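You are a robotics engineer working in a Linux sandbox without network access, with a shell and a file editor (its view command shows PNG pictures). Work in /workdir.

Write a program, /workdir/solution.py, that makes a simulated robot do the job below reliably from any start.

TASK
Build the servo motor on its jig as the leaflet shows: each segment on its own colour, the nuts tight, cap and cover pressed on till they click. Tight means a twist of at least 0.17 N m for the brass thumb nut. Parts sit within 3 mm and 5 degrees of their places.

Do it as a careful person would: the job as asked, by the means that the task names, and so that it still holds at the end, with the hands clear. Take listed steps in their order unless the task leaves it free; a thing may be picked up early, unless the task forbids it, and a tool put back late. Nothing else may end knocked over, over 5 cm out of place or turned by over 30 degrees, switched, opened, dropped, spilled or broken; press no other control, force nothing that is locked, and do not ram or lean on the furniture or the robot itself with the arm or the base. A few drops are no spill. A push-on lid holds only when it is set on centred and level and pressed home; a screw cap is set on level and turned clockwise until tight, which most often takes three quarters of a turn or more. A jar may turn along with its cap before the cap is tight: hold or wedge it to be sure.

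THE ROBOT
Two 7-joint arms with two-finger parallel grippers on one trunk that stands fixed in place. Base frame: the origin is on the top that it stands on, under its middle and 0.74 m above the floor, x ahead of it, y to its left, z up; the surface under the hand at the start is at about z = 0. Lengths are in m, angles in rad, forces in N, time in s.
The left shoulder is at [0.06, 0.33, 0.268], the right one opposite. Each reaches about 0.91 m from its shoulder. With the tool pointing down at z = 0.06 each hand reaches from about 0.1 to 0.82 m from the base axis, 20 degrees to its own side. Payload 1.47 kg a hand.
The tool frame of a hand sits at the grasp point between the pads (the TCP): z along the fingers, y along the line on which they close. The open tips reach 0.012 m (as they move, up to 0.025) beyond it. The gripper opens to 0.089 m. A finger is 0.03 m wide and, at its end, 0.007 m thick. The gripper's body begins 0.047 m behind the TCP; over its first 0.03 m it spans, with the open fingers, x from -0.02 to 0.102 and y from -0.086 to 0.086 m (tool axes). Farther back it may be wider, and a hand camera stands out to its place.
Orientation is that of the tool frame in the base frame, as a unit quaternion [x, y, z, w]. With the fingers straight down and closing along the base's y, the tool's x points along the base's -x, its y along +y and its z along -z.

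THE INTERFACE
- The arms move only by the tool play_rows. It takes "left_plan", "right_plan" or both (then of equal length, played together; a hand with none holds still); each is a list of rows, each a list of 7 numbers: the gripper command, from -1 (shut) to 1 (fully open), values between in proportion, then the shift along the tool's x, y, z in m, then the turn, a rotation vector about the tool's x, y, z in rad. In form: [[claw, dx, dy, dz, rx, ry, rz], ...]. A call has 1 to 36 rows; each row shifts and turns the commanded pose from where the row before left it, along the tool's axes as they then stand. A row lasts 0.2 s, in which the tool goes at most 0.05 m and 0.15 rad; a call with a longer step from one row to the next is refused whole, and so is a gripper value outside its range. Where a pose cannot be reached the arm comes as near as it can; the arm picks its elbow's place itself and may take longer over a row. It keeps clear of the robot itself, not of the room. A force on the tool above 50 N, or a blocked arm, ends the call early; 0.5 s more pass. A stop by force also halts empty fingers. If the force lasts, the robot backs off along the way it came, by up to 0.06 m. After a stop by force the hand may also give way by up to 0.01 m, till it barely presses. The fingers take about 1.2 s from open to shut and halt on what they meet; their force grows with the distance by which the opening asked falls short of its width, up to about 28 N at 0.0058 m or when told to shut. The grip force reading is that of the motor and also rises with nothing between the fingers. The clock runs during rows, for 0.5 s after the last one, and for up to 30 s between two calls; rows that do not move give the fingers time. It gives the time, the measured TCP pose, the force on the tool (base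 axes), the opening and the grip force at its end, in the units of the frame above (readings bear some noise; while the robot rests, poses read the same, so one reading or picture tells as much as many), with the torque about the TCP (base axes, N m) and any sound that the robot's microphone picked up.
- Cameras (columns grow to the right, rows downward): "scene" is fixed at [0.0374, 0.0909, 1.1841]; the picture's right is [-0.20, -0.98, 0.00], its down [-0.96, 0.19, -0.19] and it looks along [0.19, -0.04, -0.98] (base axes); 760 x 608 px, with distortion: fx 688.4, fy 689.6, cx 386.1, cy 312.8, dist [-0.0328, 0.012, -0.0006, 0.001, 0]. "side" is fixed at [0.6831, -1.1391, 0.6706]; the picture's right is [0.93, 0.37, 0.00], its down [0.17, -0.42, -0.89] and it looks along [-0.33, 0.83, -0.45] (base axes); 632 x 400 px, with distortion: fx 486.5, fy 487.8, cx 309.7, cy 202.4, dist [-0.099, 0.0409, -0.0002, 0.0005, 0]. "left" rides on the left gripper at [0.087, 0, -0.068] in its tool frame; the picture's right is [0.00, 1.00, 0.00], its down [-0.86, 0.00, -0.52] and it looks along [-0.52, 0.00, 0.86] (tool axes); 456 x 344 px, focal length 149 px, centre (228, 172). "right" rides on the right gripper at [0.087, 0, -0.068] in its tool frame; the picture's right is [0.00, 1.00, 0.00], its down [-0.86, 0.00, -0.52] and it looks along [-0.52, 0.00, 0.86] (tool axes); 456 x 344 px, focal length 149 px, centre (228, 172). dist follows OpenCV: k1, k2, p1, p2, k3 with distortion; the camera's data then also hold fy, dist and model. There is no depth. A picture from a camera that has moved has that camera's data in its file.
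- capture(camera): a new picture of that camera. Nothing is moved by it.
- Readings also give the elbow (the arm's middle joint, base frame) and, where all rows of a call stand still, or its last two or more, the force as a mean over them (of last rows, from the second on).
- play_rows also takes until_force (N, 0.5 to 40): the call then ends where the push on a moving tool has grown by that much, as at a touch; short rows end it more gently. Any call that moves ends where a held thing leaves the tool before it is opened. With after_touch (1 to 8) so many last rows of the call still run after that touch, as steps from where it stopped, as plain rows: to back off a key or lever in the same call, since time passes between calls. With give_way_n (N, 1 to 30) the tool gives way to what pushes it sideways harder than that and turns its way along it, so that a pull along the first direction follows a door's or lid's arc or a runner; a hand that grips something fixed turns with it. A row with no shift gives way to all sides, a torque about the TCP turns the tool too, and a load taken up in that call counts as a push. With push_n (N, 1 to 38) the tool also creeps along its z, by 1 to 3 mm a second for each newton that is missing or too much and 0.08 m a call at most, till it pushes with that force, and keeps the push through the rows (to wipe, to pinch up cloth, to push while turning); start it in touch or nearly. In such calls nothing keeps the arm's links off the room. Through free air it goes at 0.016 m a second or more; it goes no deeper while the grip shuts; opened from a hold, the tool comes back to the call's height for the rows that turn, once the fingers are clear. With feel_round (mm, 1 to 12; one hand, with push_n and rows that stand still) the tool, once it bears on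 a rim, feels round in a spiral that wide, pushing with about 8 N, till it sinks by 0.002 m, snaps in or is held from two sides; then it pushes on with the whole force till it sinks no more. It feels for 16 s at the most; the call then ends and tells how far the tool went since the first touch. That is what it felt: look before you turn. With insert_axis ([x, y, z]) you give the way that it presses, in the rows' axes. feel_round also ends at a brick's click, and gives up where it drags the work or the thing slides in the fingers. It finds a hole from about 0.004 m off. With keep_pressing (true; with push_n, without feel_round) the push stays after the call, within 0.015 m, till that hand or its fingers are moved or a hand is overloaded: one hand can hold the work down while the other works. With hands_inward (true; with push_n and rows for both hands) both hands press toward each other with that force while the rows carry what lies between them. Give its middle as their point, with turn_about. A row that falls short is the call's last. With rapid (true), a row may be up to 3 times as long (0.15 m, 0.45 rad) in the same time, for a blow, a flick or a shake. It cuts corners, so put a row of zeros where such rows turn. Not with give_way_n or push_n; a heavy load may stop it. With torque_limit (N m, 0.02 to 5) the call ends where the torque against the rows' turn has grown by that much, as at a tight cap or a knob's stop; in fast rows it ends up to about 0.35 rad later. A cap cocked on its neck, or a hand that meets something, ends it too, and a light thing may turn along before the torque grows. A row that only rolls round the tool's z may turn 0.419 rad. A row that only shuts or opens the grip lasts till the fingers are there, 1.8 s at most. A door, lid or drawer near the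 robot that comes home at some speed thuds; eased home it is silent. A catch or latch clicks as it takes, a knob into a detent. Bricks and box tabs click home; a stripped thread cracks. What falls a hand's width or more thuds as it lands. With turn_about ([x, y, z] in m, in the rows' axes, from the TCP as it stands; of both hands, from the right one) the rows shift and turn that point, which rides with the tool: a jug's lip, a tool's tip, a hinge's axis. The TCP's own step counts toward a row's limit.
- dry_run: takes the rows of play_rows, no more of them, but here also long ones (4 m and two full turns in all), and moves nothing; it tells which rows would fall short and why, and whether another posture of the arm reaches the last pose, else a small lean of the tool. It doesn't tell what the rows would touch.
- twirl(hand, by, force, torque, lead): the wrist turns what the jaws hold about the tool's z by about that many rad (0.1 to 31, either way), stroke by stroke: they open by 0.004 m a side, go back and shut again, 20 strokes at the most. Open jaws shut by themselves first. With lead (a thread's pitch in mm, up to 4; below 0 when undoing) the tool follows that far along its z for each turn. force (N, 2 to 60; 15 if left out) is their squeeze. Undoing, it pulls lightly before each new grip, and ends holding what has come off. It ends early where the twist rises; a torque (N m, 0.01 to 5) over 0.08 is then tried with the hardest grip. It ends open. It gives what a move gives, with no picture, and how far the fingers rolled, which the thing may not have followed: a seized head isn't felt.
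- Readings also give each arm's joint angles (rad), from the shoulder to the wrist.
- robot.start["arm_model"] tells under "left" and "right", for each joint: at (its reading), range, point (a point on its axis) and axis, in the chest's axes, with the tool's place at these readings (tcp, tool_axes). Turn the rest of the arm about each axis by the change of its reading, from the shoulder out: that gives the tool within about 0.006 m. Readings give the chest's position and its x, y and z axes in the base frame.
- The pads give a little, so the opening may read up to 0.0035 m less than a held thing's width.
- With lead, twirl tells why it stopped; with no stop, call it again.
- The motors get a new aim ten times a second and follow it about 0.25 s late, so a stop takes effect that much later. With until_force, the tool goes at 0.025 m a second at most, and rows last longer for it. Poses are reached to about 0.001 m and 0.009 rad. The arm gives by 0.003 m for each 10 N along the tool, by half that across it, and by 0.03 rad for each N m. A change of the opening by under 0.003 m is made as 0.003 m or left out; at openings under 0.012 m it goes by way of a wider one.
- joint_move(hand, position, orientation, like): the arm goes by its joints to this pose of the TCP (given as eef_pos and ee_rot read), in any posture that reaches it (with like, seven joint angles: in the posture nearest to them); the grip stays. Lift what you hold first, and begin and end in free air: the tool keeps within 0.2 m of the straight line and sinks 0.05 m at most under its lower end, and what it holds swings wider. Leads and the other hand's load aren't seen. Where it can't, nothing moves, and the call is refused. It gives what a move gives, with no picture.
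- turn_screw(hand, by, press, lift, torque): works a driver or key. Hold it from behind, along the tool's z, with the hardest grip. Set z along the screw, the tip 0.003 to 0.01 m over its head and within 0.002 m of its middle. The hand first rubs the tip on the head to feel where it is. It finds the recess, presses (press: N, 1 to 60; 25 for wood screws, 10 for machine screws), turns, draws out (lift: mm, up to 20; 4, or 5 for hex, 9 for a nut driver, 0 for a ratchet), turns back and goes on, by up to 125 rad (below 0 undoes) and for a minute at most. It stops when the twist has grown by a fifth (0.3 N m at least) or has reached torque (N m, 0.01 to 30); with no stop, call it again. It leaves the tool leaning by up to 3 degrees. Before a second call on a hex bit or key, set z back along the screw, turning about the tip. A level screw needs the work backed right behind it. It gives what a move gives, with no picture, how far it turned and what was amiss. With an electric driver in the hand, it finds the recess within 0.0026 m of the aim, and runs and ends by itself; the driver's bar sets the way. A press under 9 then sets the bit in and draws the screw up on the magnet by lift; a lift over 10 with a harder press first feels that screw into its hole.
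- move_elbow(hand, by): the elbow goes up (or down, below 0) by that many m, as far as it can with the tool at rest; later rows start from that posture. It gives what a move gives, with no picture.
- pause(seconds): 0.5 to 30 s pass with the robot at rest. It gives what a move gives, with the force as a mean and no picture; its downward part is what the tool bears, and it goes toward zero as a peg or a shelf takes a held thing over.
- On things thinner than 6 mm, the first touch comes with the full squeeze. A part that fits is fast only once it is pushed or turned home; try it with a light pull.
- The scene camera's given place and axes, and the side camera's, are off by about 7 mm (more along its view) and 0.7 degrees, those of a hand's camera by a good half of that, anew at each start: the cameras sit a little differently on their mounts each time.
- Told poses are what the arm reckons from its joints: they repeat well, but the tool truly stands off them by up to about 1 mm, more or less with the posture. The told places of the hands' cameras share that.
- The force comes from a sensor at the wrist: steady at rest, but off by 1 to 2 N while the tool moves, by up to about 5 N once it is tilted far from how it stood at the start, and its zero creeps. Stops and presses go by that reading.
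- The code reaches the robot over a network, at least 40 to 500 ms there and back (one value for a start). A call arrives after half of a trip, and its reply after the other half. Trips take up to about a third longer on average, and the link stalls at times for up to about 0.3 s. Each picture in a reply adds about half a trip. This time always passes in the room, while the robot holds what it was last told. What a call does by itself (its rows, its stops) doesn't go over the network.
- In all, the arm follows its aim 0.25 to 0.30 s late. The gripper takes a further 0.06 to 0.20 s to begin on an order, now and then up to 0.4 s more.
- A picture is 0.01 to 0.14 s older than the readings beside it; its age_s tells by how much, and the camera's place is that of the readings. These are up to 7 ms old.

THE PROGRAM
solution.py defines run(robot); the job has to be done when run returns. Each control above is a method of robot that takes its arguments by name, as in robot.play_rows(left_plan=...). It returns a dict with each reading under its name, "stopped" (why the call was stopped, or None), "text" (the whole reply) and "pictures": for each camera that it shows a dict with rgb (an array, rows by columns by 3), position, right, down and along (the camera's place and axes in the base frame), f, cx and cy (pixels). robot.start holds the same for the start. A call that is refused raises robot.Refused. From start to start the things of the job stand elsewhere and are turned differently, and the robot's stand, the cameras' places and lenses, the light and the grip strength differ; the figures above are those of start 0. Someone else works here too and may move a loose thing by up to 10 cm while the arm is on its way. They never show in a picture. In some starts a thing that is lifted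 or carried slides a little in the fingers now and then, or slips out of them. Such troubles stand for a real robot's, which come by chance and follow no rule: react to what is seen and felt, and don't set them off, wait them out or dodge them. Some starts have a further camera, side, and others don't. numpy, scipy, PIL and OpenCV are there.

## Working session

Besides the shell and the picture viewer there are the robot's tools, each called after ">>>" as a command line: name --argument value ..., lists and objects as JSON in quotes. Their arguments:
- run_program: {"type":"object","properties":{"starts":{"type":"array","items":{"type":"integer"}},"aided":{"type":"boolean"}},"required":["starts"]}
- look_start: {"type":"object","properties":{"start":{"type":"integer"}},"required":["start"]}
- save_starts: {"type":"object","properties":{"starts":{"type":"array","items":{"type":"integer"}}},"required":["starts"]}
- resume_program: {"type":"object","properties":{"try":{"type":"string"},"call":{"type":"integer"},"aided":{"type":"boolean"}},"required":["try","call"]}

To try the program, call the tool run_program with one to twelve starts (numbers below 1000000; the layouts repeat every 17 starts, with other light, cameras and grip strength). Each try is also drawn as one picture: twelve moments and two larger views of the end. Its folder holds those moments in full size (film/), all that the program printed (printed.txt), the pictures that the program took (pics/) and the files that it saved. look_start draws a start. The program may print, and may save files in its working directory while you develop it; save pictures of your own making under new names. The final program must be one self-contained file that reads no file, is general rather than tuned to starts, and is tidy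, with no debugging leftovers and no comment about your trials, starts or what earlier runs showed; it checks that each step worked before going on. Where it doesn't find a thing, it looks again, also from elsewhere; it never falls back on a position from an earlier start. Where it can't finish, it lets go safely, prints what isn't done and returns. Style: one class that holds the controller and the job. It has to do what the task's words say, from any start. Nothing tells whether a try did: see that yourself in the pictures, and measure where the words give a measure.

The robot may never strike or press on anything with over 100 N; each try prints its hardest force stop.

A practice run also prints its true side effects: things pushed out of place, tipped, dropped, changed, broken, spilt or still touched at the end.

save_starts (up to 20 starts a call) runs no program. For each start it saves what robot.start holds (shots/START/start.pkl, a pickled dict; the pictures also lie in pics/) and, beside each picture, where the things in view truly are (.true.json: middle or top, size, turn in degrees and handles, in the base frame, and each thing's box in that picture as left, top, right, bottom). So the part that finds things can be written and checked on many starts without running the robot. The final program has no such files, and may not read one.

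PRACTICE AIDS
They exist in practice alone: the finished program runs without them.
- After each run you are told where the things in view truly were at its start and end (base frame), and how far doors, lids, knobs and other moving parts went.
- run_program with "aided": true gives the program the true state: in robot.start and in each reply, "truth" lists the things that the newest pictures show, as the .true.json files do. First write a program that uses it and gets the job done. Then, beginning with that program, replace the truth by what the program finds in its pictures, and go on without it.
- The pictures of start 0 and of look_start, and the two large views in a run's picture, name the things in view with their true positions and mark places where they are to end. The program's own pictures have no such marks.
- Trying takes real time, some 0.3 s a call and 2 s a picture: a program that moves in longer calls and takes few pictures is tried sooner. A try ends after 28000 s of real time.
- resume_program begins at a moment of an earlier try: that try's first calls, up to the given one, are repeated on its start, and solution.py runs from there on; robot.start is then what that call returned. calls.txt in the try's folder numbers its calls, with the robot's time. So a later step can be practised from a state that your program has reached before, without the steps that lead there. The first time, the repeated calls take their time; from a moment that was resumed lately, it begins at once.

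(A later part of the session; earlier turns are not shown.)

```bash
cd /workdir && cp v/final_v10.py solution.py && ls runs | tail -20 && cat tools/hook.py && for s in 8993 8999; do echo == $s; cut -c1-170 runs/065_start$s/log.txt | grep -v '^\s*$' | tail -60; done
```

```text
062_start7025
062_start7026
062_start7027
063_start6035
063_start6037
063_start6040
063_start6042
063_start6044
063_start6046
063_start6048
063_start6051
064_start6014
064_start6028
064_start6044
065_start8993
065_start8995
065_start8997
065_start8999
065_start9001
065_start9003
import sys; sys.path.insert(0,'/workdir/tools'); import dev
from dev import *
def body(b):
    b.near=True; b.drops=[7,7,7,9,9,9]; b.do(b.get_bearings); b.do(b.order_segments)
    for c in range(1,11): b.do(b.advance,c,tries=12)
    b.park(b.active)
def run(robot): dev.main(robot,body)
== 8993
1196 t=2071 play_ l [283.3 -50.8 360. ] y=142 w=78.0 F=[-0.5, -0.2, 0.8]   [1478] 
1197 t=2073 joint l [516.9 344.9 361.5] y=-167 w=78.0 F=[-0.4, -0.6, 1.2]  [-0.0, -0.1, 0.0, 1.8, -0.0, 1.4, 0.2] [1479] 
1198 t=2076 joint l [274.5 748.5 360.2] y=-117 w=78.0 F=[-0.4, -0.2, 1.0]  [-0.9, -0.0, -0.2, 1.7, -0.0, 1.5, 0.0] [1481] 
1199 t=2078 joint r [ 455.4 -371.7  368.9] y=174 w=0.0 F=[-0.1, 1.2, 1.0]  [-0.1, -0.3, -0.0, 1.9, 0.0, 1.5, -0.0] [1482] 
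1200 t=2080 joint r [266.1 -77.6 360. ] y=-129 w=0.0 F=[-0.2, 1.1, 0.8]  [0.9, -0.5, 0.0, 2.1, 0.0, 1.5, -0.0] [1484] 
1201 t=2081 play_ r [267.4 -77.3 299.8] y=-129 w=0.0 F=[-0.1, 0.6, 1.1]   [1484] 
1202 capture right
1203 t=2083 joint r [256.  -55.8 300.2] y=-175 w=0.0 F=[0.1, 0.8, 1.2]  [0.9, -0.5, 0.0, 2.3, 0.0, 1.3, 0.9] [1486] 
1204 t=2085 play_ r [255.4 -55.5 199.7] y=-175 w=0.0 F=[-0.1, 0.6, 1.1]   [1487] 
1205 capture right
1206 t=2088 joint r [279.3 -21.6 200.3] y=105 w=0.0 F=[-0.3, 1.0, 1.3]  [0.9, -0.3, 0.0, 2.4, 0.0, 1.0, 2.3] [1489] 
1207 capture right
1208 t=2092 joint r [291.6 -84.6 200. ] y=-83 w=0.0 F=[0.2, 0.8, 0.7]  [0.8, -0.4, -0.0, 2.5, -0.0, 1.0, -0.9] [1492] 
1209 capture right
1210 t=2095 joint r [319.2 -54.6 200. ] y=-3 w=0.0 F=[-0.2, 0.9, 1.1]  [0.8, -0.3, 0.0, 2.4, 0.0, 1.0, -2.3] [1494] 
1211 capture right
## lean housing [287.7 -45.1  85.9] 58 0.98
## take housing left cost 4.7 gripcost 4.5 seat [0. 0. 0.]
1212 t=2098 play_ l [273.4 748.9 359.9] y=-117 w=17.2 F=[-0.4, -0.2, 1.4]   [1497] 
1213 t=2100 play_ r [319.8 -54.9 360.1] y=-3 w=0.0 F=[-0.2, 0.9, 0.7]   [1498] 
1214 t=2103 joint r [ 480.1 -389.9  363.7] y=-123 w=0.0 F=[-0.3, 1.2, 0.9]  [-0.1, -0.2, -0.0, 1.8, -0.0, 1.5, -1.1] [1500] 
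1215 t=2105 joint r [ 272.3 -748.3  360.2] y=117 w=0.0 F=[0.1, 0.8, 0.6]  [-1.0, -0.0, -0.1, 1.7, 0.0, 1.5, 0.0] [1501] 
1216 t=2107 joint l [496.9 321.3 355.9] y=-126 w=17.2 F=[-0.5, -0.5, 1.2]  [0.1, -0.1, 0.0, 1.7, -0.1, 1.6, 1.1] [1502] 
1217 t=2109 joint l [236.1 -37.7 360. ] y=-134 w=17.2 F=[-0.2, -0.8, 1.2]  [1.2, -0.1, 0.1, 1.8, -0.3, 1.7, 2.1] [1503] 
1218 t=2111 play_ l [236.5 -37.3 200.8] y=-134 w=17.2 F=[-0.6, -0.3, 1.0]   [1505] 
1219 t=2116 play_ l [236.6 -37.7 154.3] y=-134 w=17.2 F=[-1.3, -0.2, 2.7] {'until_force': 6}  [1509] row 22: TOUCH
## the fingers met something on their way to the housing
Traceback (most recent call last):
  File "/workdir/tools/dev.py", line 132, in main
    try: body(b)
         ~~~~^^^
  File "solution.py", line 5, in body
    for c in range(1,11): b.do(b.advance,c,tries=12)
                          ~~~~^^^^^^^^^^^^^^^^^^^^^^
  File "/workdir/job.py", line 1727, in do
    return action(*arguments)
  File "/workdir/job.py", line 1719, in advance
    self.fit(job)
    ~~~~~~~~^^^^^
  File "/workdir/tools/dev.py", line 120, in fit
    super().fit(j)
    ~~~~~~~~~~~^^^
  File "/workdir/job.py", line 1635, in fit
    self.unhook(part)
    ~~~~~~~~~~~^^^^^^
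  File "/workdir/tools/dev.py", line 74, in unhook
    try: super().unhook(part)
         ~~~~~~~~~~~~~~^^^^^^
  File "/workdir/job.py", line 1498, in unhook
    self.take(way)
    ~~~~~~~~~^^^^^
  File "/workdir/tools/dev.py", line 89, in take
    super().take(way)
    ~~~~~~~~~~~~^^^^^
  File "/workdir/job.py", line 1425, in take
    self.doubt(part, f'the fingers met something on their way to the {part.kind}')
    ~~~~~~~~~~^^^^^^^^^^^^^^^^^^^^^^^^^^^^^^^^^^^^^^^^^^^^^^^^^^^^^^^^^^^^^^^^^^^^
  File "/workdir/job.py", line 1310, in doubt
    raise RuntimeError(trouble)
RuntimeError: the fingers met something on their way to the housing
== 8999
## the fingers met something on their way to the housing
784 t=1338 play_ r [459.7 -51.5 107.6] y=-90 w=16.8 F=[0.9, -1.0, 0.1]   [966] 
785 t=1339 play_ r [459.3 -51.7 116.7] y=-90 w=16.8 F=[0.5, -1.0, 0.1]   [967] 
## ==== STEP housing call 785
786 t=1342 play_ r [458.8 -52.  300.3] y=-90 w=16.8 F=[0.9, -0.8, 0.0]   [968] 
787 t=1344 joint r [391.  -71.7 300.4] y=-142 w=16.8 F=[0.7, -0.6, 0.3]  [0.6, -0.2, 0.0, 2.0, 0.0, 1.3, -0.0] [968] 
788 capture right
789 t=1346 joint r [385.1 -47.4 300.1] y=172 w=16.8 F=[0.7, -0.9, -0.1]  [0.7, -0.2, 0.0, 2.0, 0.0, 1.3, 0.8] [970] 
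790 t=1347 play_ r [385.1 -47.6 199.9] y=172 w=16.8 F=[0.6, -0.8, 0.0]   [970] 
791 capture right
792 t=1350 joint r [415.2 -19.2 200.2] y=92 w=16.8 F=[0.6, -0.8, 0.4]  [0.6, 0.0, 0.1, 2.1, -0.0, 1.0, 2.3] [972] 
793 capture right
794 t=1354 joint r [413.2 -83.3 200.4] y=-96 w=16.8 F=[0.3, -1.0, 0.3]  [0.6, -0.1, 0.0, 2.2, 0.0, 1.0, -0.9] [974] 
795 capture right
796 t=1357 joint r [447.3 -60.3 200.2] y=-16 w=16.8 F=[0.6, -1.0, 0.6]  [0.6, 0.0, 0.0, 2.1, -0.0, 1.0, -2.3] [975] 
797 capture right
## lean housing [407.1 -43.8  76.6] 55 1.0
## take housing left cost 4.5 gripcost 4.2 seat [0. 0. 0.]
798 t=1359 play_ l [273.1 749.2 360. ] y=-117 w=16.8 F=[-0.4, 0.2, 0.8]   [978] 
799 t=1361 play_ r [446.7 -61.2 360.4] y=-16 w=16.8 F=[0.2, -0.6, 0.2]   [979] 
800 t=1364 joint r [ 516.4 -443.9  359.8] y=-130 w=16.8 F=[0.8, -0.4, 0.2]  [0.1, -0.0, -0.4, 1.7, -0.0, 1.5, -1.1] [980] 
801 t=1366 joint r [ 272.7 -748.5  359.8] y=117 w=16.8 F=[0.2, -1.0, 0.1]  [-1.0, -0.0, -0.1, 1.7, 0.0, 1.5, 0.0] [981] 
802 t=1369 joint l [576.7 391.1 366.5] y=123 w=16.8 F=[-0.4, 0.1, 0.9]  [-0.2, 0.2, 0.0, 1.3, 0.1, 1.7, -1.2] [982] 
803 t=1371 joint l [435.3 -82.9 360.7] y=2 w=16.8 F=[-0.4, 0.2, 0.8]  [0.7, 0.5, 0.1, 0.9, 0.2, 1.8, -2.3] [983] 
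804 t=1373 play_ l [435.5 -81.8 195.4] y=2 w=16.8 F=[-0.2, 0.2, 1.3]   [984] 
805 t=1378 play_ l [436.7 -82.8 149.3] y=2 w=16.8 F=[1.2, -0.5, 2.2] {'until_force': 6}  [986] row 22: TOUCH
## the fingers met something on their way to the housing
Traceback (most recent call last):
  File "/workdir/tools/dev.py", line 132, in main
    try: body(b)
         ~~~~^^^
  File "solution.py", line 5, in body
    for c in range(1,11): b.do(b.advance,c,tries=12)
                          ~~~~^^^^^^^^^^^^^^^^^^^^^^
  File "/workdir/job.py", line 1727, in do
    return action(*arguments)
  File "/workdir/job.py", line 1719, in advance
    self.fit(job)
    ~~~~~~~~^^^^^
  File "/workdir/tools/dev.py", line 120, in fit
    super().fit(j)
    ~~~~~~~~~~~^^^
  File "/workdir/job.py", line 1635, in fit
    self.unhook(part)
    ~~~~~~~~~~~^^^^^^
  File "/workdir/tools/dev.py", line 74, in unhook
    try: super().unhook(part)
         ~~~~~~~~~~~~~~^^^^^^
  File "/workdir/job.py", line 1498, in unhook
    self.take(way)
    ~~~~~~~~~^^^^^
  File "/workdir/tools/dev.py", line 89, in take
    super().take(way)
    ~~~~~~~~~~~~^^^^^
  File "/workdir/job.py", line 1425, in take
    self.doubt(part, f'the fingers met something on their way to the {part.kind}')
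    ~~~~~~~~~~^^^^^^^^^^^^^^^^^^^^^^^^^^^^^^^^^^^^^^^^^^^^^^^^^^^^^^^^^^^^^^^^^^^^
  File "/workdir/job.py", line 1310, in doubt
    raise RuntimeError(trouble)
RuntimeError: the fingers met something on their way to the housing
```

```bash
cd /workdir && cat src/f_job.py
```

```text
    # ------------------------------------------------------------ choosing a grip

    def seat_pose(self, hand, job, yaw):
        x, y, turned = self.jig[hand]
        return np.r_[(x, y) + turn(UP * turned)[:2, :2] @ job.at, turned + yaw]

    def choose(self, parts, grips, seats, foot):
        """The cheapest way to take one of the parts and hold it at one of the seats (poses by hand), or None."""
        best = None
        for hold, part, hand in itertools.product(sorted(grips, key=lambda hold: hold.cost), parts, SIDES):
            if best and hold.cost > best.cost:
                break
            blocks = self.obstacles(without=part)
            take, turned = min((self.awkwardness(hand, *hold_pose(hold, part.pose + (0, 0, angle), part.foot), hold.width + 10 * MM, blocks), angle)
                               for angle in turns_of(part.model))
            if take + hold.cost >= (best.cost if best else np.inf):
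                continue
            blocks = self.obstacles(without=part, motor=foot == 0)
            put, seat = min(((self.awkwardness(hand, *hold_pose(hold, seat, foot), hold.width + 6 * MM, blocks), seat) for seat in seats[hand]),
                            key=lambda option: option[0])
            cost = hold.cost + take + put + 0.2 * (hand != self.active)
            if cost < (best.cost if best else np.inf):
                best = Record(cost=cost, hand=hand, part=part, grip=hold, turned=turned, seat=seat)
        return best

    def plan(self, parts, job):
        """The best way to bring one of the parts straight to its seat or, if the first lies wrong way up, to tip it where it is."""
        part = parts[0]
        if part.model is SHAPES[part.kind] and not part.inverted:
            return self.choose(parts, job.grips, {hand: [self.seat_pose(hand, job, yaw) for yaw in job.yaws] for hand in SIDES}, job.release)
        blocks, ways = self.obstacles(without=part), []
        blocks[POSTS:, 4] += 25 * MM * ramp(blocks[POSTS:, 5], 55 * MM, 90 * MM)
        for hand, hold, turned in itertools.product(SIDES, tipping_grips(part), turns_of(part.model)):
            seat = part.pose + (0, 0, turned)
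            poses = [hold_pose(stage, seat) for stage in (hold, hold.then)]
            cost = sum(self.awkwardness(hand, *pose, hold.width + 10 * MM, blocks) for pose in poses) + 0.2 * (hand != self.active)
            cost += 2 * np.cos(seat[2] - self.wrist(hand, poses[0][0], pointing_down(0))[0]) ** 2
            ways.append((cost, poses, Record(cost=cost, hand=hand, part=part, grip=hold, turned=turned, seat=seat)))
        for cost, poses, way in sorted(ways, key=lambda option: option[0])[:6]:
            if cost < np.inf and all(self.reaches(way.hand, *pose) for pose in poses):
                return way
        return None

    def free_spots(self, near, without=None):
        """Open places on the mat, well apart: a few that both arms reach and a few that suit one of them."""
        spots, chosen = GRID[::7, ::7].reshape(-1, 2), []
        reach = np.array([np.linalg.norm(spots - arm.shoulder[:2], axis=1) for arm in self.arms.values()])
        room = np.minimum(gaps_beside(self.obstacles(without), spots).min(1), self.room[tuple(cell_of(spots).T)][:, 0])
        merit = np.minimum(room, 0.13) - 0.1 * np.linalg.norm(spots - near, axis=1)
        for suitable in 3 * [(reach.min(0) > 0.25) & (reach.max(0) < 0.62)] + 3 * [abs(reach.min(0) - 0.38) < 0.1]:
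            chosen.append(spots[np.argmax(merit - ~suitable)])
            merit -= 0.5 * (np.linalg.norm(spots - chosen[-1], axis=1) < 70 * MM)
        return [place for place in chosen if gaps_beside(self.obstacles(without), place).min() > 30 * MM] or chosen[:1]

    def plan_relay(self, parts, job):
        """A way to move one of the parts to an open place from which it can be brought to the jig, or None."""
        ways = []
        for part in parts:
            home, foot, grips = part.pose, part.foot, bench_grips(part) + job.grips * bool(part.job)
            for place in self.free_spots(home[:2], part):
                options = []
                for yaw in np.arange(0, part.model.period or 0.1, 45 * DEG):
                    part.pose, part.foot = np.r_[place, yaw], 0
                    onward = self.plan([part], job)
                    options += [(onward.cost + 2.5 + 2 * norm(place - home[:2]), yaw)] if onward else []
                part.pose, part.foot = home, foot
                for cost, yaw in sorted(options)[:2]:
                    if cost < min((way.cost for way in ways), default=np.inf):
                        seats = [np.r_[place, yaw + angle] for angle in turns_of(part.model)]
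                        way = self.choose([part], grips, dict.fromkeys(SIDES, seats), 0)
                        ways += [Record(**{**vars(way), 'cost': way.cost + cost})] if way else []
        return cheapest(ways)

    def plan_drag(self, part):
        """The best way to draw a part towards open mat with the fingertips on its top, or None."""
        blocks, ways = self.obstacles(without=part), []
        paths = part.pose[:2] + np.linspace(0, 60 * MM, 7)[:, None, None] * heading(ANY_YAW).T
        room = np.minimum(gaps_beside(blocks[blocks[:, 5] > part.foot + MM], paths).min(2), self.room[..., 0][tuple(cell_of(paths).T)].T)
        openness = np.sqrt(np.clip(room / part.model.girth - 0.3, 0, 3)).sum(0) - 5 * abs(np.linalg.norm(paths[-1], axis=1) - 0.35)
        seat = np.r_[paths[-1, openness.argmax()], part.pose[2]]
        for hand, hold in itertools.product(SIDES, dragging_grips(part)):
            cost = max(self.awkwardness(hand, *hold_pose(hold, pose, part.foot), 0, blocks) for pose in (part.pose, seat))
            cost += hold.cost + 20 * (part.snags < 2) - 20 * (part.snags > 1)
            ways.append(Record(cost=cost, hand=hand, part=part, grip=hold, turned=0, seat=seat))
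        return cheapest(way for way in ways if way.cost < np.inf)

    # ------------------------------------------------------------ taking and putting

    def come_down(self, hand, position, axes, spare=0, pace=4 * MM):
        """To a pose by way of the free air above it; tells whether it met something on the way down."""
        self.target = hand, position, axes
        if self.held:
            self.carry(position + UP * spare, axes)
            self.move(hand, np.minimum(self.hover(hand, position + UP * spare, axes, 8 * MM), self.aims[hand][0] + (1, 1, 0)))
        else:
            self.travel(hand, self.hover(hand, position + UP * spare, axes), axes)
        return bool(self.glide(hand, position, pace=pace, until_force=6))

    def take(self, way):
        """Closes the fingers on a part whose exact pose is known."""
        hand, part, hold = way.hand, way.part, way.grip
        position, axes = hold_pose(hold, part.pose + (0, 0, way.turned), part.foot)
        self.set_opening(hand, hold.width + 10 * MM)
        lead_in = axes[:, 2] * 25 * MM * bool(hold.then)
        met = self.come_down(hand, position - lead_in, axes, 15 * MM * part.fallen, (4 - 1.5 * part.fallen) * MM)
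        if met and part.fallen and not hold.then and self.height(hand) < position[2] + 0.35 * min(part.model.top, 20 * MM):
            self.rise(hand, self.height(hand) + 1.5 * MM)
        elif met or hold.then and self.glide(hand, position, pace=2.5 * MM, until_force=6):
            self.doubt(part, f'the fingers met something on their way to the {part.kind}')
        width = self.set_opening(hand, hold.width - 2 * MM if part.kind == 'seal' else 0)
        if abs(width - hold.width + MM) > 3.5 * MM:
            self.set_opening(hand, max(width, hold.width) + 8 * MM)
            self.doubt(part, f'the fingers did not close on the {part.kind}')
        miss = (self.pose(hand)[0] - position) @ axes * (1, 0, 1)
        self.loose, part.seen_by, part.job, part.snags = others(self.loose, part), None, None, 0
        self.held = Record(hand=hand, part=part, sag=0, grip=Record(width=hold.width, axes=hold.axes, position=hold.position + hold.axes @ miss))

    def drag(self, way):
        """Sets the fingertips on a part and draws it to another place, where it has to be looked for."""
        hand, part = way.hand, way.part
        position, axes = hold_pose(way.grip, part.pose, part.foot)
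        self.set_opening(hand, 0)
        if not self.come_down(hand, position - UP * 0.6 * part.model.blocks[0, 5], axes, 25 * MM, 2.5 * MM):
            self.lose(part, f'the {part.kind} is not to be felt where it was seen')
        here, shift = self.aims[hand][0], np.r_[way.seat[:2] - part.pose[:2], 0]
        self.follow(hand, [(here + share * shift, axes) for share in np.linspace(0, 1, 21)], push_n=5, until_force=15)
        self.mishaps.append(self.target)
        part.pose, part.lost, part.job = way.seat, True, None
        self.rise(hand)

    def foot_height(self):
        return self.height(self.held.hand) - self.held.grip.position[2]

    def let_go(self, parts, seat, foot):
        """Opens the fingers a little and enters the part in a list at its new place."""
        held, self.held = self.held, None
        held.part.pose, held.part.foot = seat, foot
        parts.append(held.part)
        self.set_opening(held.hand, held.grip.width + 6 * MM)

    def put_down(self, seat):
        hand, hold = self.held.hand, self.held.grip
        if not self.come_down(hand, *hold_pose(hold, seat, 6 * MM)):
            self.lower(hand, hold.position[2] - 3 * MM, force=3, pace=1.5 * MM)
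        self.let_go(self.loose, seat, 0)

    def tip(self, way):
        """Turns the part just taken a quarter turn about the line on which the fingers close."""
        position, axes = hold_pose(way.grip.then, way.seat, 25 * MM)
        self.rise(way.hand, self.height(way.hand) + 25 * MM)
        before = self.aims[way.hand]
        self.move(way.hand, position, axes)
        if norm(turn_between(self.pose(way.hand)[1], axes)) > 0.1:
            self.move(way.hand, *before)
            raise RuntimeError(f'the {way.hand} arm cannot turn the {way.part.kind} over')
        self.held.grip, way.part.model, way.part.inverted = way.grip.then, way.grip.model, False

    def clear_hands(self):
        """Ends with empty hands in free air."""
        if self.held:
            hand, hold, self.held.sag, self.held.part.fallen = self.held.hand, self.held.grip, 15 * MM, True
            here, blocks, width = self.pose(hand)[0][:2], self.obstacles(), hold.width + 6 * MM
            seats = [np.r_[place, yaw] for place in self.free_spots(here) for yaw in ANY_YAW]
            self.put_down(min(seats, key=lambda seat: 3 * norm(seat[:2] - here) + self.awkwardness(hand, *hold_pose(hold, seat), width, blocks)))
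        if self.active:
            self.rise(self.active)

    def unhook(self, part):
        """Looks whether a large round part has come to lean or hang on something; if so, lifts it off and sets it down in the open."""
        middle, about, agreement = fit_lean(self.views_near(part.pose[:2]), SHAPES[part.kind], part.pose[:2])
        if agreement < 0.6 or not np.cos(75 * DEG) < about[2, 2] < np.cos(13 * DEG):
            return
        part.model, part.pose, part.foot, part.lost, part.fallen = SHAPES[part.kind], np.r_[middle[:2], 0], middle[2], False, True
        blocks, ways = self.obstacles(without=part), []
        for hand, hold in itertools.product(SIDES, leaning_grips(part, about)):
            position, axes = hold_pose(hold, part.pose, part.foot)
            if (position + hand_points(hold.width) @ axes.T)[:, 2].min() > 2 * MM:
                cost = hold.cost + self.awkwardness(hand, position, axes, hold.width + 10 * MM, blocks)
                ways.append(Record(cost=cost, hand=hand, part=part, grip=hold, turned=0))
        for way in sorted(ways, key=lambda way: way.cost)[:20]:
            if way.cost < 40 and self.reaches(way.hand, *hold_pose(way.grip, part.pose, part.foot)):
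                self.take(way)
                self.held.grip = way.grip.then
                return self.clear_hands()
        part.lost = True

    def best_way(self, parts, job):
        """What to do next with one of these parts; one that rests on or against the jig first goes to an open place."""
        first = parts[0]
        leaning = first.fallen and self.from_plate(placed(first.model.outline, first.pose)).min() < MM
        way = None if first.foot or leaning else self.plan(parts, job)
        if not way or way.cost > 7:
            way = cheapest([way, self.plan_relay(parts, job)])
        if not way or way.cost > 20 or way.part.snags > 1:
            way = cheapest([way, self.plan_drag(way.part if way else first)])
        if not way:
            self.lose(first, f'no hand can take the {job.kind}')
        return way

    def checked_way(self, job):
        """The best way for this step, planned anew after a close look at the part; what lies on the jig comes first, then fallen parts."""
        parts = self.candidates(job.kind)
        self.review()
        parts = [part for part in self.loose if part.foot and not part.lost][:1] or parts
        job = next((other for other in [job] + self.steps() if other.kind == parts[0].kind and other.place not in self.done), job)
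        way = self.best_way([part for part in parts if part.fallen][:1] or parts, job)
        for _ in range(3):
            if way.part.seen_by != way.hand:
                self.inspect(way.hand, way.part, yaw_of(hold_pose(way.grip, way.part.pose + (0, 0, way.turned))[1]))
                way = self.best_way([way.part], job)
        return way

    def fetch(self, job):
        """Ends holding a part for this step, after standing it up or moving it to an open place if need be; gives its seat."""
        for _ in range(9):
            way = self.checked_way(job)
            if not way.grip.width:
                self.drag(way)
                continue
            self.take(way)
            if norm(way.seat[:2] - self.seat_pose(way.hand, job, 0)[:2]) < MM:
                return way.seat
            if way.grip.then:
                self.tip(way)
            self.put_down(way.seat)
            self.rise(way.hand)
        raise RuntimeError(f'no hand can bring the {job.kind} to the jig')

    # ------------------------------------------------------------ fitting

    def insert(self, job, seat):
        """Lowers the held part into its seat, seeking the way in wherever it is caught; tells whether it is surely home."""
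        hand, hold = self.held.hand, self.held.grip
        position, axes = hold_pose(hold, seat, job.release)
        touched = self.come_down(hand, *hold_pose(hold, seat, job.entry + 4 * MM), spare=4 * MM)
        beyond = 3.5 * MM if job.release == job.foot or job.kind == 'nut' else 0
        level, centre, tries, self.clicked = np.inf, seat, 0, False
        while True:
            touched = touched or self.lower(hand, position[2] - beyond, *((4, 1.8 * MM) if job.probes is None else (2.5, 1.2 * MM)))
            if job.kind == 'shield' and 1.5 * MM < self.foot_height() - job.release < 7 * MM:
                self.lower(hand, position[2] - beyond, 7, 1.2 * MM)
            foot = self.foot_height()
            if job.kind == 'nut' and foot < job.release - 3 * MM:
                raise RuntimeError('the nut does not catch its thread')
            if foot < job.release + 1.5 * MM:
                return touched and job.release == job.foot
            print('caught', job.kind, round(foot / MM, 1))
            if foot < level - 2 * MM:
                level, centre, tries = foot, seat, 0
                probes = WIDE_TURNS if job.kind == 'shield' and abs(foot - ON_ROD_TIPS) < 1.5 * MM else job.probes
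                if job.kind.endswith('segment') and probes is PROBES and self.hemmed_in(hand, seat[2]):
                    return False
            if foot > job.entry + 3 * MM or tries == (2 if probes is None else len(probes)):
                break
            if probes is None:
                self.follow(hand, [self.aims[hand]] * 3, push_n=6, feel_round=4, insert_axis=np.round(-UP @ axes, 3).tolist())
                if norm(self.pose(hand)[0][:2] - position[:2]) > 4.5 * MM:
                    raise RuntimeError(f'the {job.kind} slid off its place')
            else:
                seat = centre + turn(UP * centre[2]) @ probes[tries]
                self.rise(hand, self.height(hand) + 2.5 * MM)
                self.glide(hand, *hold_pose(hold, seat, self.aims[hand][0][2] - hold.position[2]), pace=1.5 * MM, until_force=3)
            touched, tries = False, tries + 1
        if foot < min(job.release + 6 * MM, job.entry - 3 * MM):
            return False
        raise RuntimeError(f'the {job.kind} does not go into its place')

    def hemmed_in(self, hand, yaw):
        """Whether something keeps the held part from moving in this direction, as the wall of its pocket does."""
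        here = self.aims[hand][0] + UP * 3 * MM
        self.glide(hand, here, pace=2 * MM)
        blocked = self.glide(hand, here + 4 * MM * heading3(yaw), pace=0.8 * MM, until_force=3.5)
        self.glide(hand, here, pace=2 * MM)
        return bool(blocked)

    def press(self, hand, forces):
        """Pushes down harder and harder; tells whether something clicked home."""
        for force in forces:
            if not self.clicked:
                self.lower(hand, self.height(hand) - 4 * MM - force * 0.4 * MM, force, pace=1.3 * MM)
        return self.clicked

    def easiest(self, job, holds, foot, without):
        """Of these ways to have the fingers on a fitted part, the best: its hand, the hold, and the tool's position and axes."""
        def cost(hand, hold, position, axes):
            change = 0.2 * norm(turn_between(self.pose(hand)[1], axes)) + (hand != self.active)
            return hold.cost + change + self.awkwardness(hand, position, axes, hold.width, blocks)

        blocks = self.obstacles(without)
        return min(((hand, hold, *hold_pose(hold, self.seat_pose(hand, job, yaw), foot)) for hand in SIDES for hold in holds for yaw in job.yaws),
                   key=lambda option: cost(*option))

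    def check(self, job, part):
        """Feels for the top of a part that should be in its place, and presses it home where it needs that."""
        self.clear_hands()
        hand, touch, position, axes = self.easiest(job, job.touches, job.foot, part)
        self.set_opening(hand, touch.width)
        if not self.come_down(hand, position + UP * 5 * MM, axes, spare=job.entry - job.foot):
            self.lower(hand, position[2] - 4 * MM)
        above = self.height(hand) - position[2]
        print('felt', job.kind, round(above / MM, 1))
        if job.clicks and -2 * MM < above < 4 * MM:
            self.press(hand, (15, 28, 40))
            print('pressed', self.clicked, round((self.height(hand) - position[2]) / MM, 1))
        elif 1.5 * MM < above < job.release - job.foot + 4 * MM:
            self.lower(hand, position[2] - 8 * MM, 12, MM)
            self.rise(hand, self.height(hand) + 5 * MM)
            self.lower(hand, position[2] - 4 * MM)
            above = self.height(hand) - position[2]
            print('pressed', round(above / MM, 1))
        if not self.clicked if job.clicks else abs(above) > 2 * MM:
            self.unbuild(part, job.foot + above, lost=bool(above < -2 * MM))
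            raise RuntimeError(f'the {job.kind} is not in its place')

    def fit(self, job):
        """One try at one step; a part that may be in its place already, from an earlier try or by a fall, is only felt for."""
        for part in self.loose:
            if part.kind == job.kind in ('ring', 'housing') and (part.lost or part.foot or part.snags) and part.snags < 6:
                self.unhook(part)
        seat, home = self.seat_pose(self.active, job, job.yaws[0]), False
        part = next((part for part in self.built + [part for part in self.loose if part.lost] if part.kind == job.kind
                     and part.foot > job.foot - 2 * MM and norm(part.pose[:2] - seat[:2]) < 12 * MM), None)
        if part:
            self.loose, self.built = others(self.loose, part), others(self.built, part) + [part]
            part.model, part.pose, part.foot, part.lost = SHAPES[job.kind], seat, job.foot, False
        else:
            seat = self.fetch(job)
            hand, part = self.held.hand, self.held.part
            home = self.insert(job, seat)
            if job.clicks:
                home = self.press(hand, (10, 20))
            self.let_go(self.built, seat, job.foot)
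        part.job = job
        if job.kind == 'nut':
            self.spin(part, 31, 0.07, job.release)
        if not home:
            self.check(job, part)
        self.done.add(job.place)

    def spin(self, nut, angle, torque, foot):
        """Turns a nut clockwise by so much, or until it takes this twist; gives how far it turned if it did, else None."""
        hand, _, position, axes = self.easiest(nut.job, [grip(34, 6.5)], foot, nut)
        if norm((self.pose(self.active)[0] - position) * (1, 1, 0.4)) < 2 * MM:
            hand = self.active
        else:
            self.rise(self.active)
            self.set_opening(hand, 34 * MM)
            self.come_down(hand, position, axes)
        turned = 0
        while angle - turned > 0.5:
            stopped = self.note(hand, self.robot.twirl(hand=hand, by=angle - turned, torque=torque, lead=1.0))
            self.opening[hand] = self.width(hand)
            turned += abs(self.now['fingers rolled'])
            slipping = re.search(r'at about ([\d.]+) N m', stopped)
            if 'twist' in stopped or slipping and float(slipping[1]) >= min(torque, TIGHT):
                return turned
            if 'nothing' in stopped or self.now['fingers rolled'] == 0:
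                break
        return None

    def tighten(self):
        """Runs the nuts down onto the shield, then tightens them in turn until none of them gives any more."""
        nuts = [part for part in self.built if part.kind == 'nut']
        for nut in nuts:
            self.spin(nut, 25, 0.07, 106 * MM)
        for _ in range(4):
            turns = [self.spin(nut, 12, 0.22, 105 * MM) for nut in nuts]
            if None not in turns and max(turns) < 1:
                break
        if None in turns:
            raise RuntimeError('a nut does not come tight')
        self.tight = True

    # ------------------------------------------------------------ the job

    def segment_step(self, pocket, filled):
        grips = segment_grips((pocket - 1) % 6 in filled, (pocket + 1) % 6 in filled, 1 if pocket % 2 else -1)
        touches = [grip(0, 51, yaw, at=(3, 0)) for yaw in (np.pi / 2, -np.pi / 2)]
        return step(self.colours[pocket] + ' segment', grips, touches, 28, 34, 32 * heading(POCKETS[pocket]), POCKETS[pocket:pocket + 1],
                    probes=NEAR if len(filled) == 5 else PROBES)

    def order_segments(self):
        """Puts the pockets in turn round the jig, ending at the one whose segment is easiest to hold aslant."""
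        def cost(pocket):
            job = self.segment_step(pocket, range(6))
            way = self.plan(self.candidates(job.kind), job)
            return way.cost if way else np.inf

        last = min(range(6), key=cost)
        self.order = [(last + 1 + k) % 6 for k in range(6)]

    def steps(self):
        """All the steps in the leaflet's order; the grips on a segment suit the neighbours that stand by now."""
        filled = [pocket for pocket in range(6) if self.segment_step(pocket, []).place in self.done]
        return [FIRST_BEARING, *(self.segment_step(pocket, filled) for pocket in self.order), *UP_TO_NUTS, *AFTER_NUTS]

    def advance(self, count):
        """Does those of the first so many steps that are not done, or have been undone since."""
        for index in range(count):
            job = self.steps()[index]
            if job.place not in self.done:
                self.clear_hands()
                self.fit(job)

    def do(self, action, *arguments, tries=20):
        """Tries a step until it has worked, shunning the poses at which something went wrong."""
        self.mishaps, self.misses, self.target = [], [], None
        for attempt in range(tries, 0, -1):
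            try:
                self.clear_hands()
                return action(*arguments)
            except self.troubles as trouble:
                print(trouble)
                self.mishaps += [self.target] * bool(self.target)
                self.shaken |= bool(self.built and self.active and self.from_plate(self.pose(self.active)[0]) < 60 * MM)
                self.target = None
                if attempt == 1:
                    raise

    def build(self):
        """The whole job in the leaflet's order."""
        self.do(self.get_bearings)
        self.do(self.order_segments)
        for count in range(1, len(self.steps()) + 1):
            self.do(self.advance, count)
            if count == len(self.steps()) - len(AFTER_NUTS):
                self.do(self.tighten, tries=3)

    def run(self):
        try:
            self.build()
        except self.troubles:
            missing = [kind for kind, model in SHAPES.items() if kind != 'stand' and sum(part.kind == kind for part in self.built) < model.count]
            print('Not done:', ', '.join(missing + ['tightening the nuts'] * (not self.tight)))
        try:
            self.do(lambda: self.active and self.park(self.active))
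        except self.troubles:
            print('The hand could not be moved clear.')


def run(robot):
    ServoBuilder(robot).run()
```

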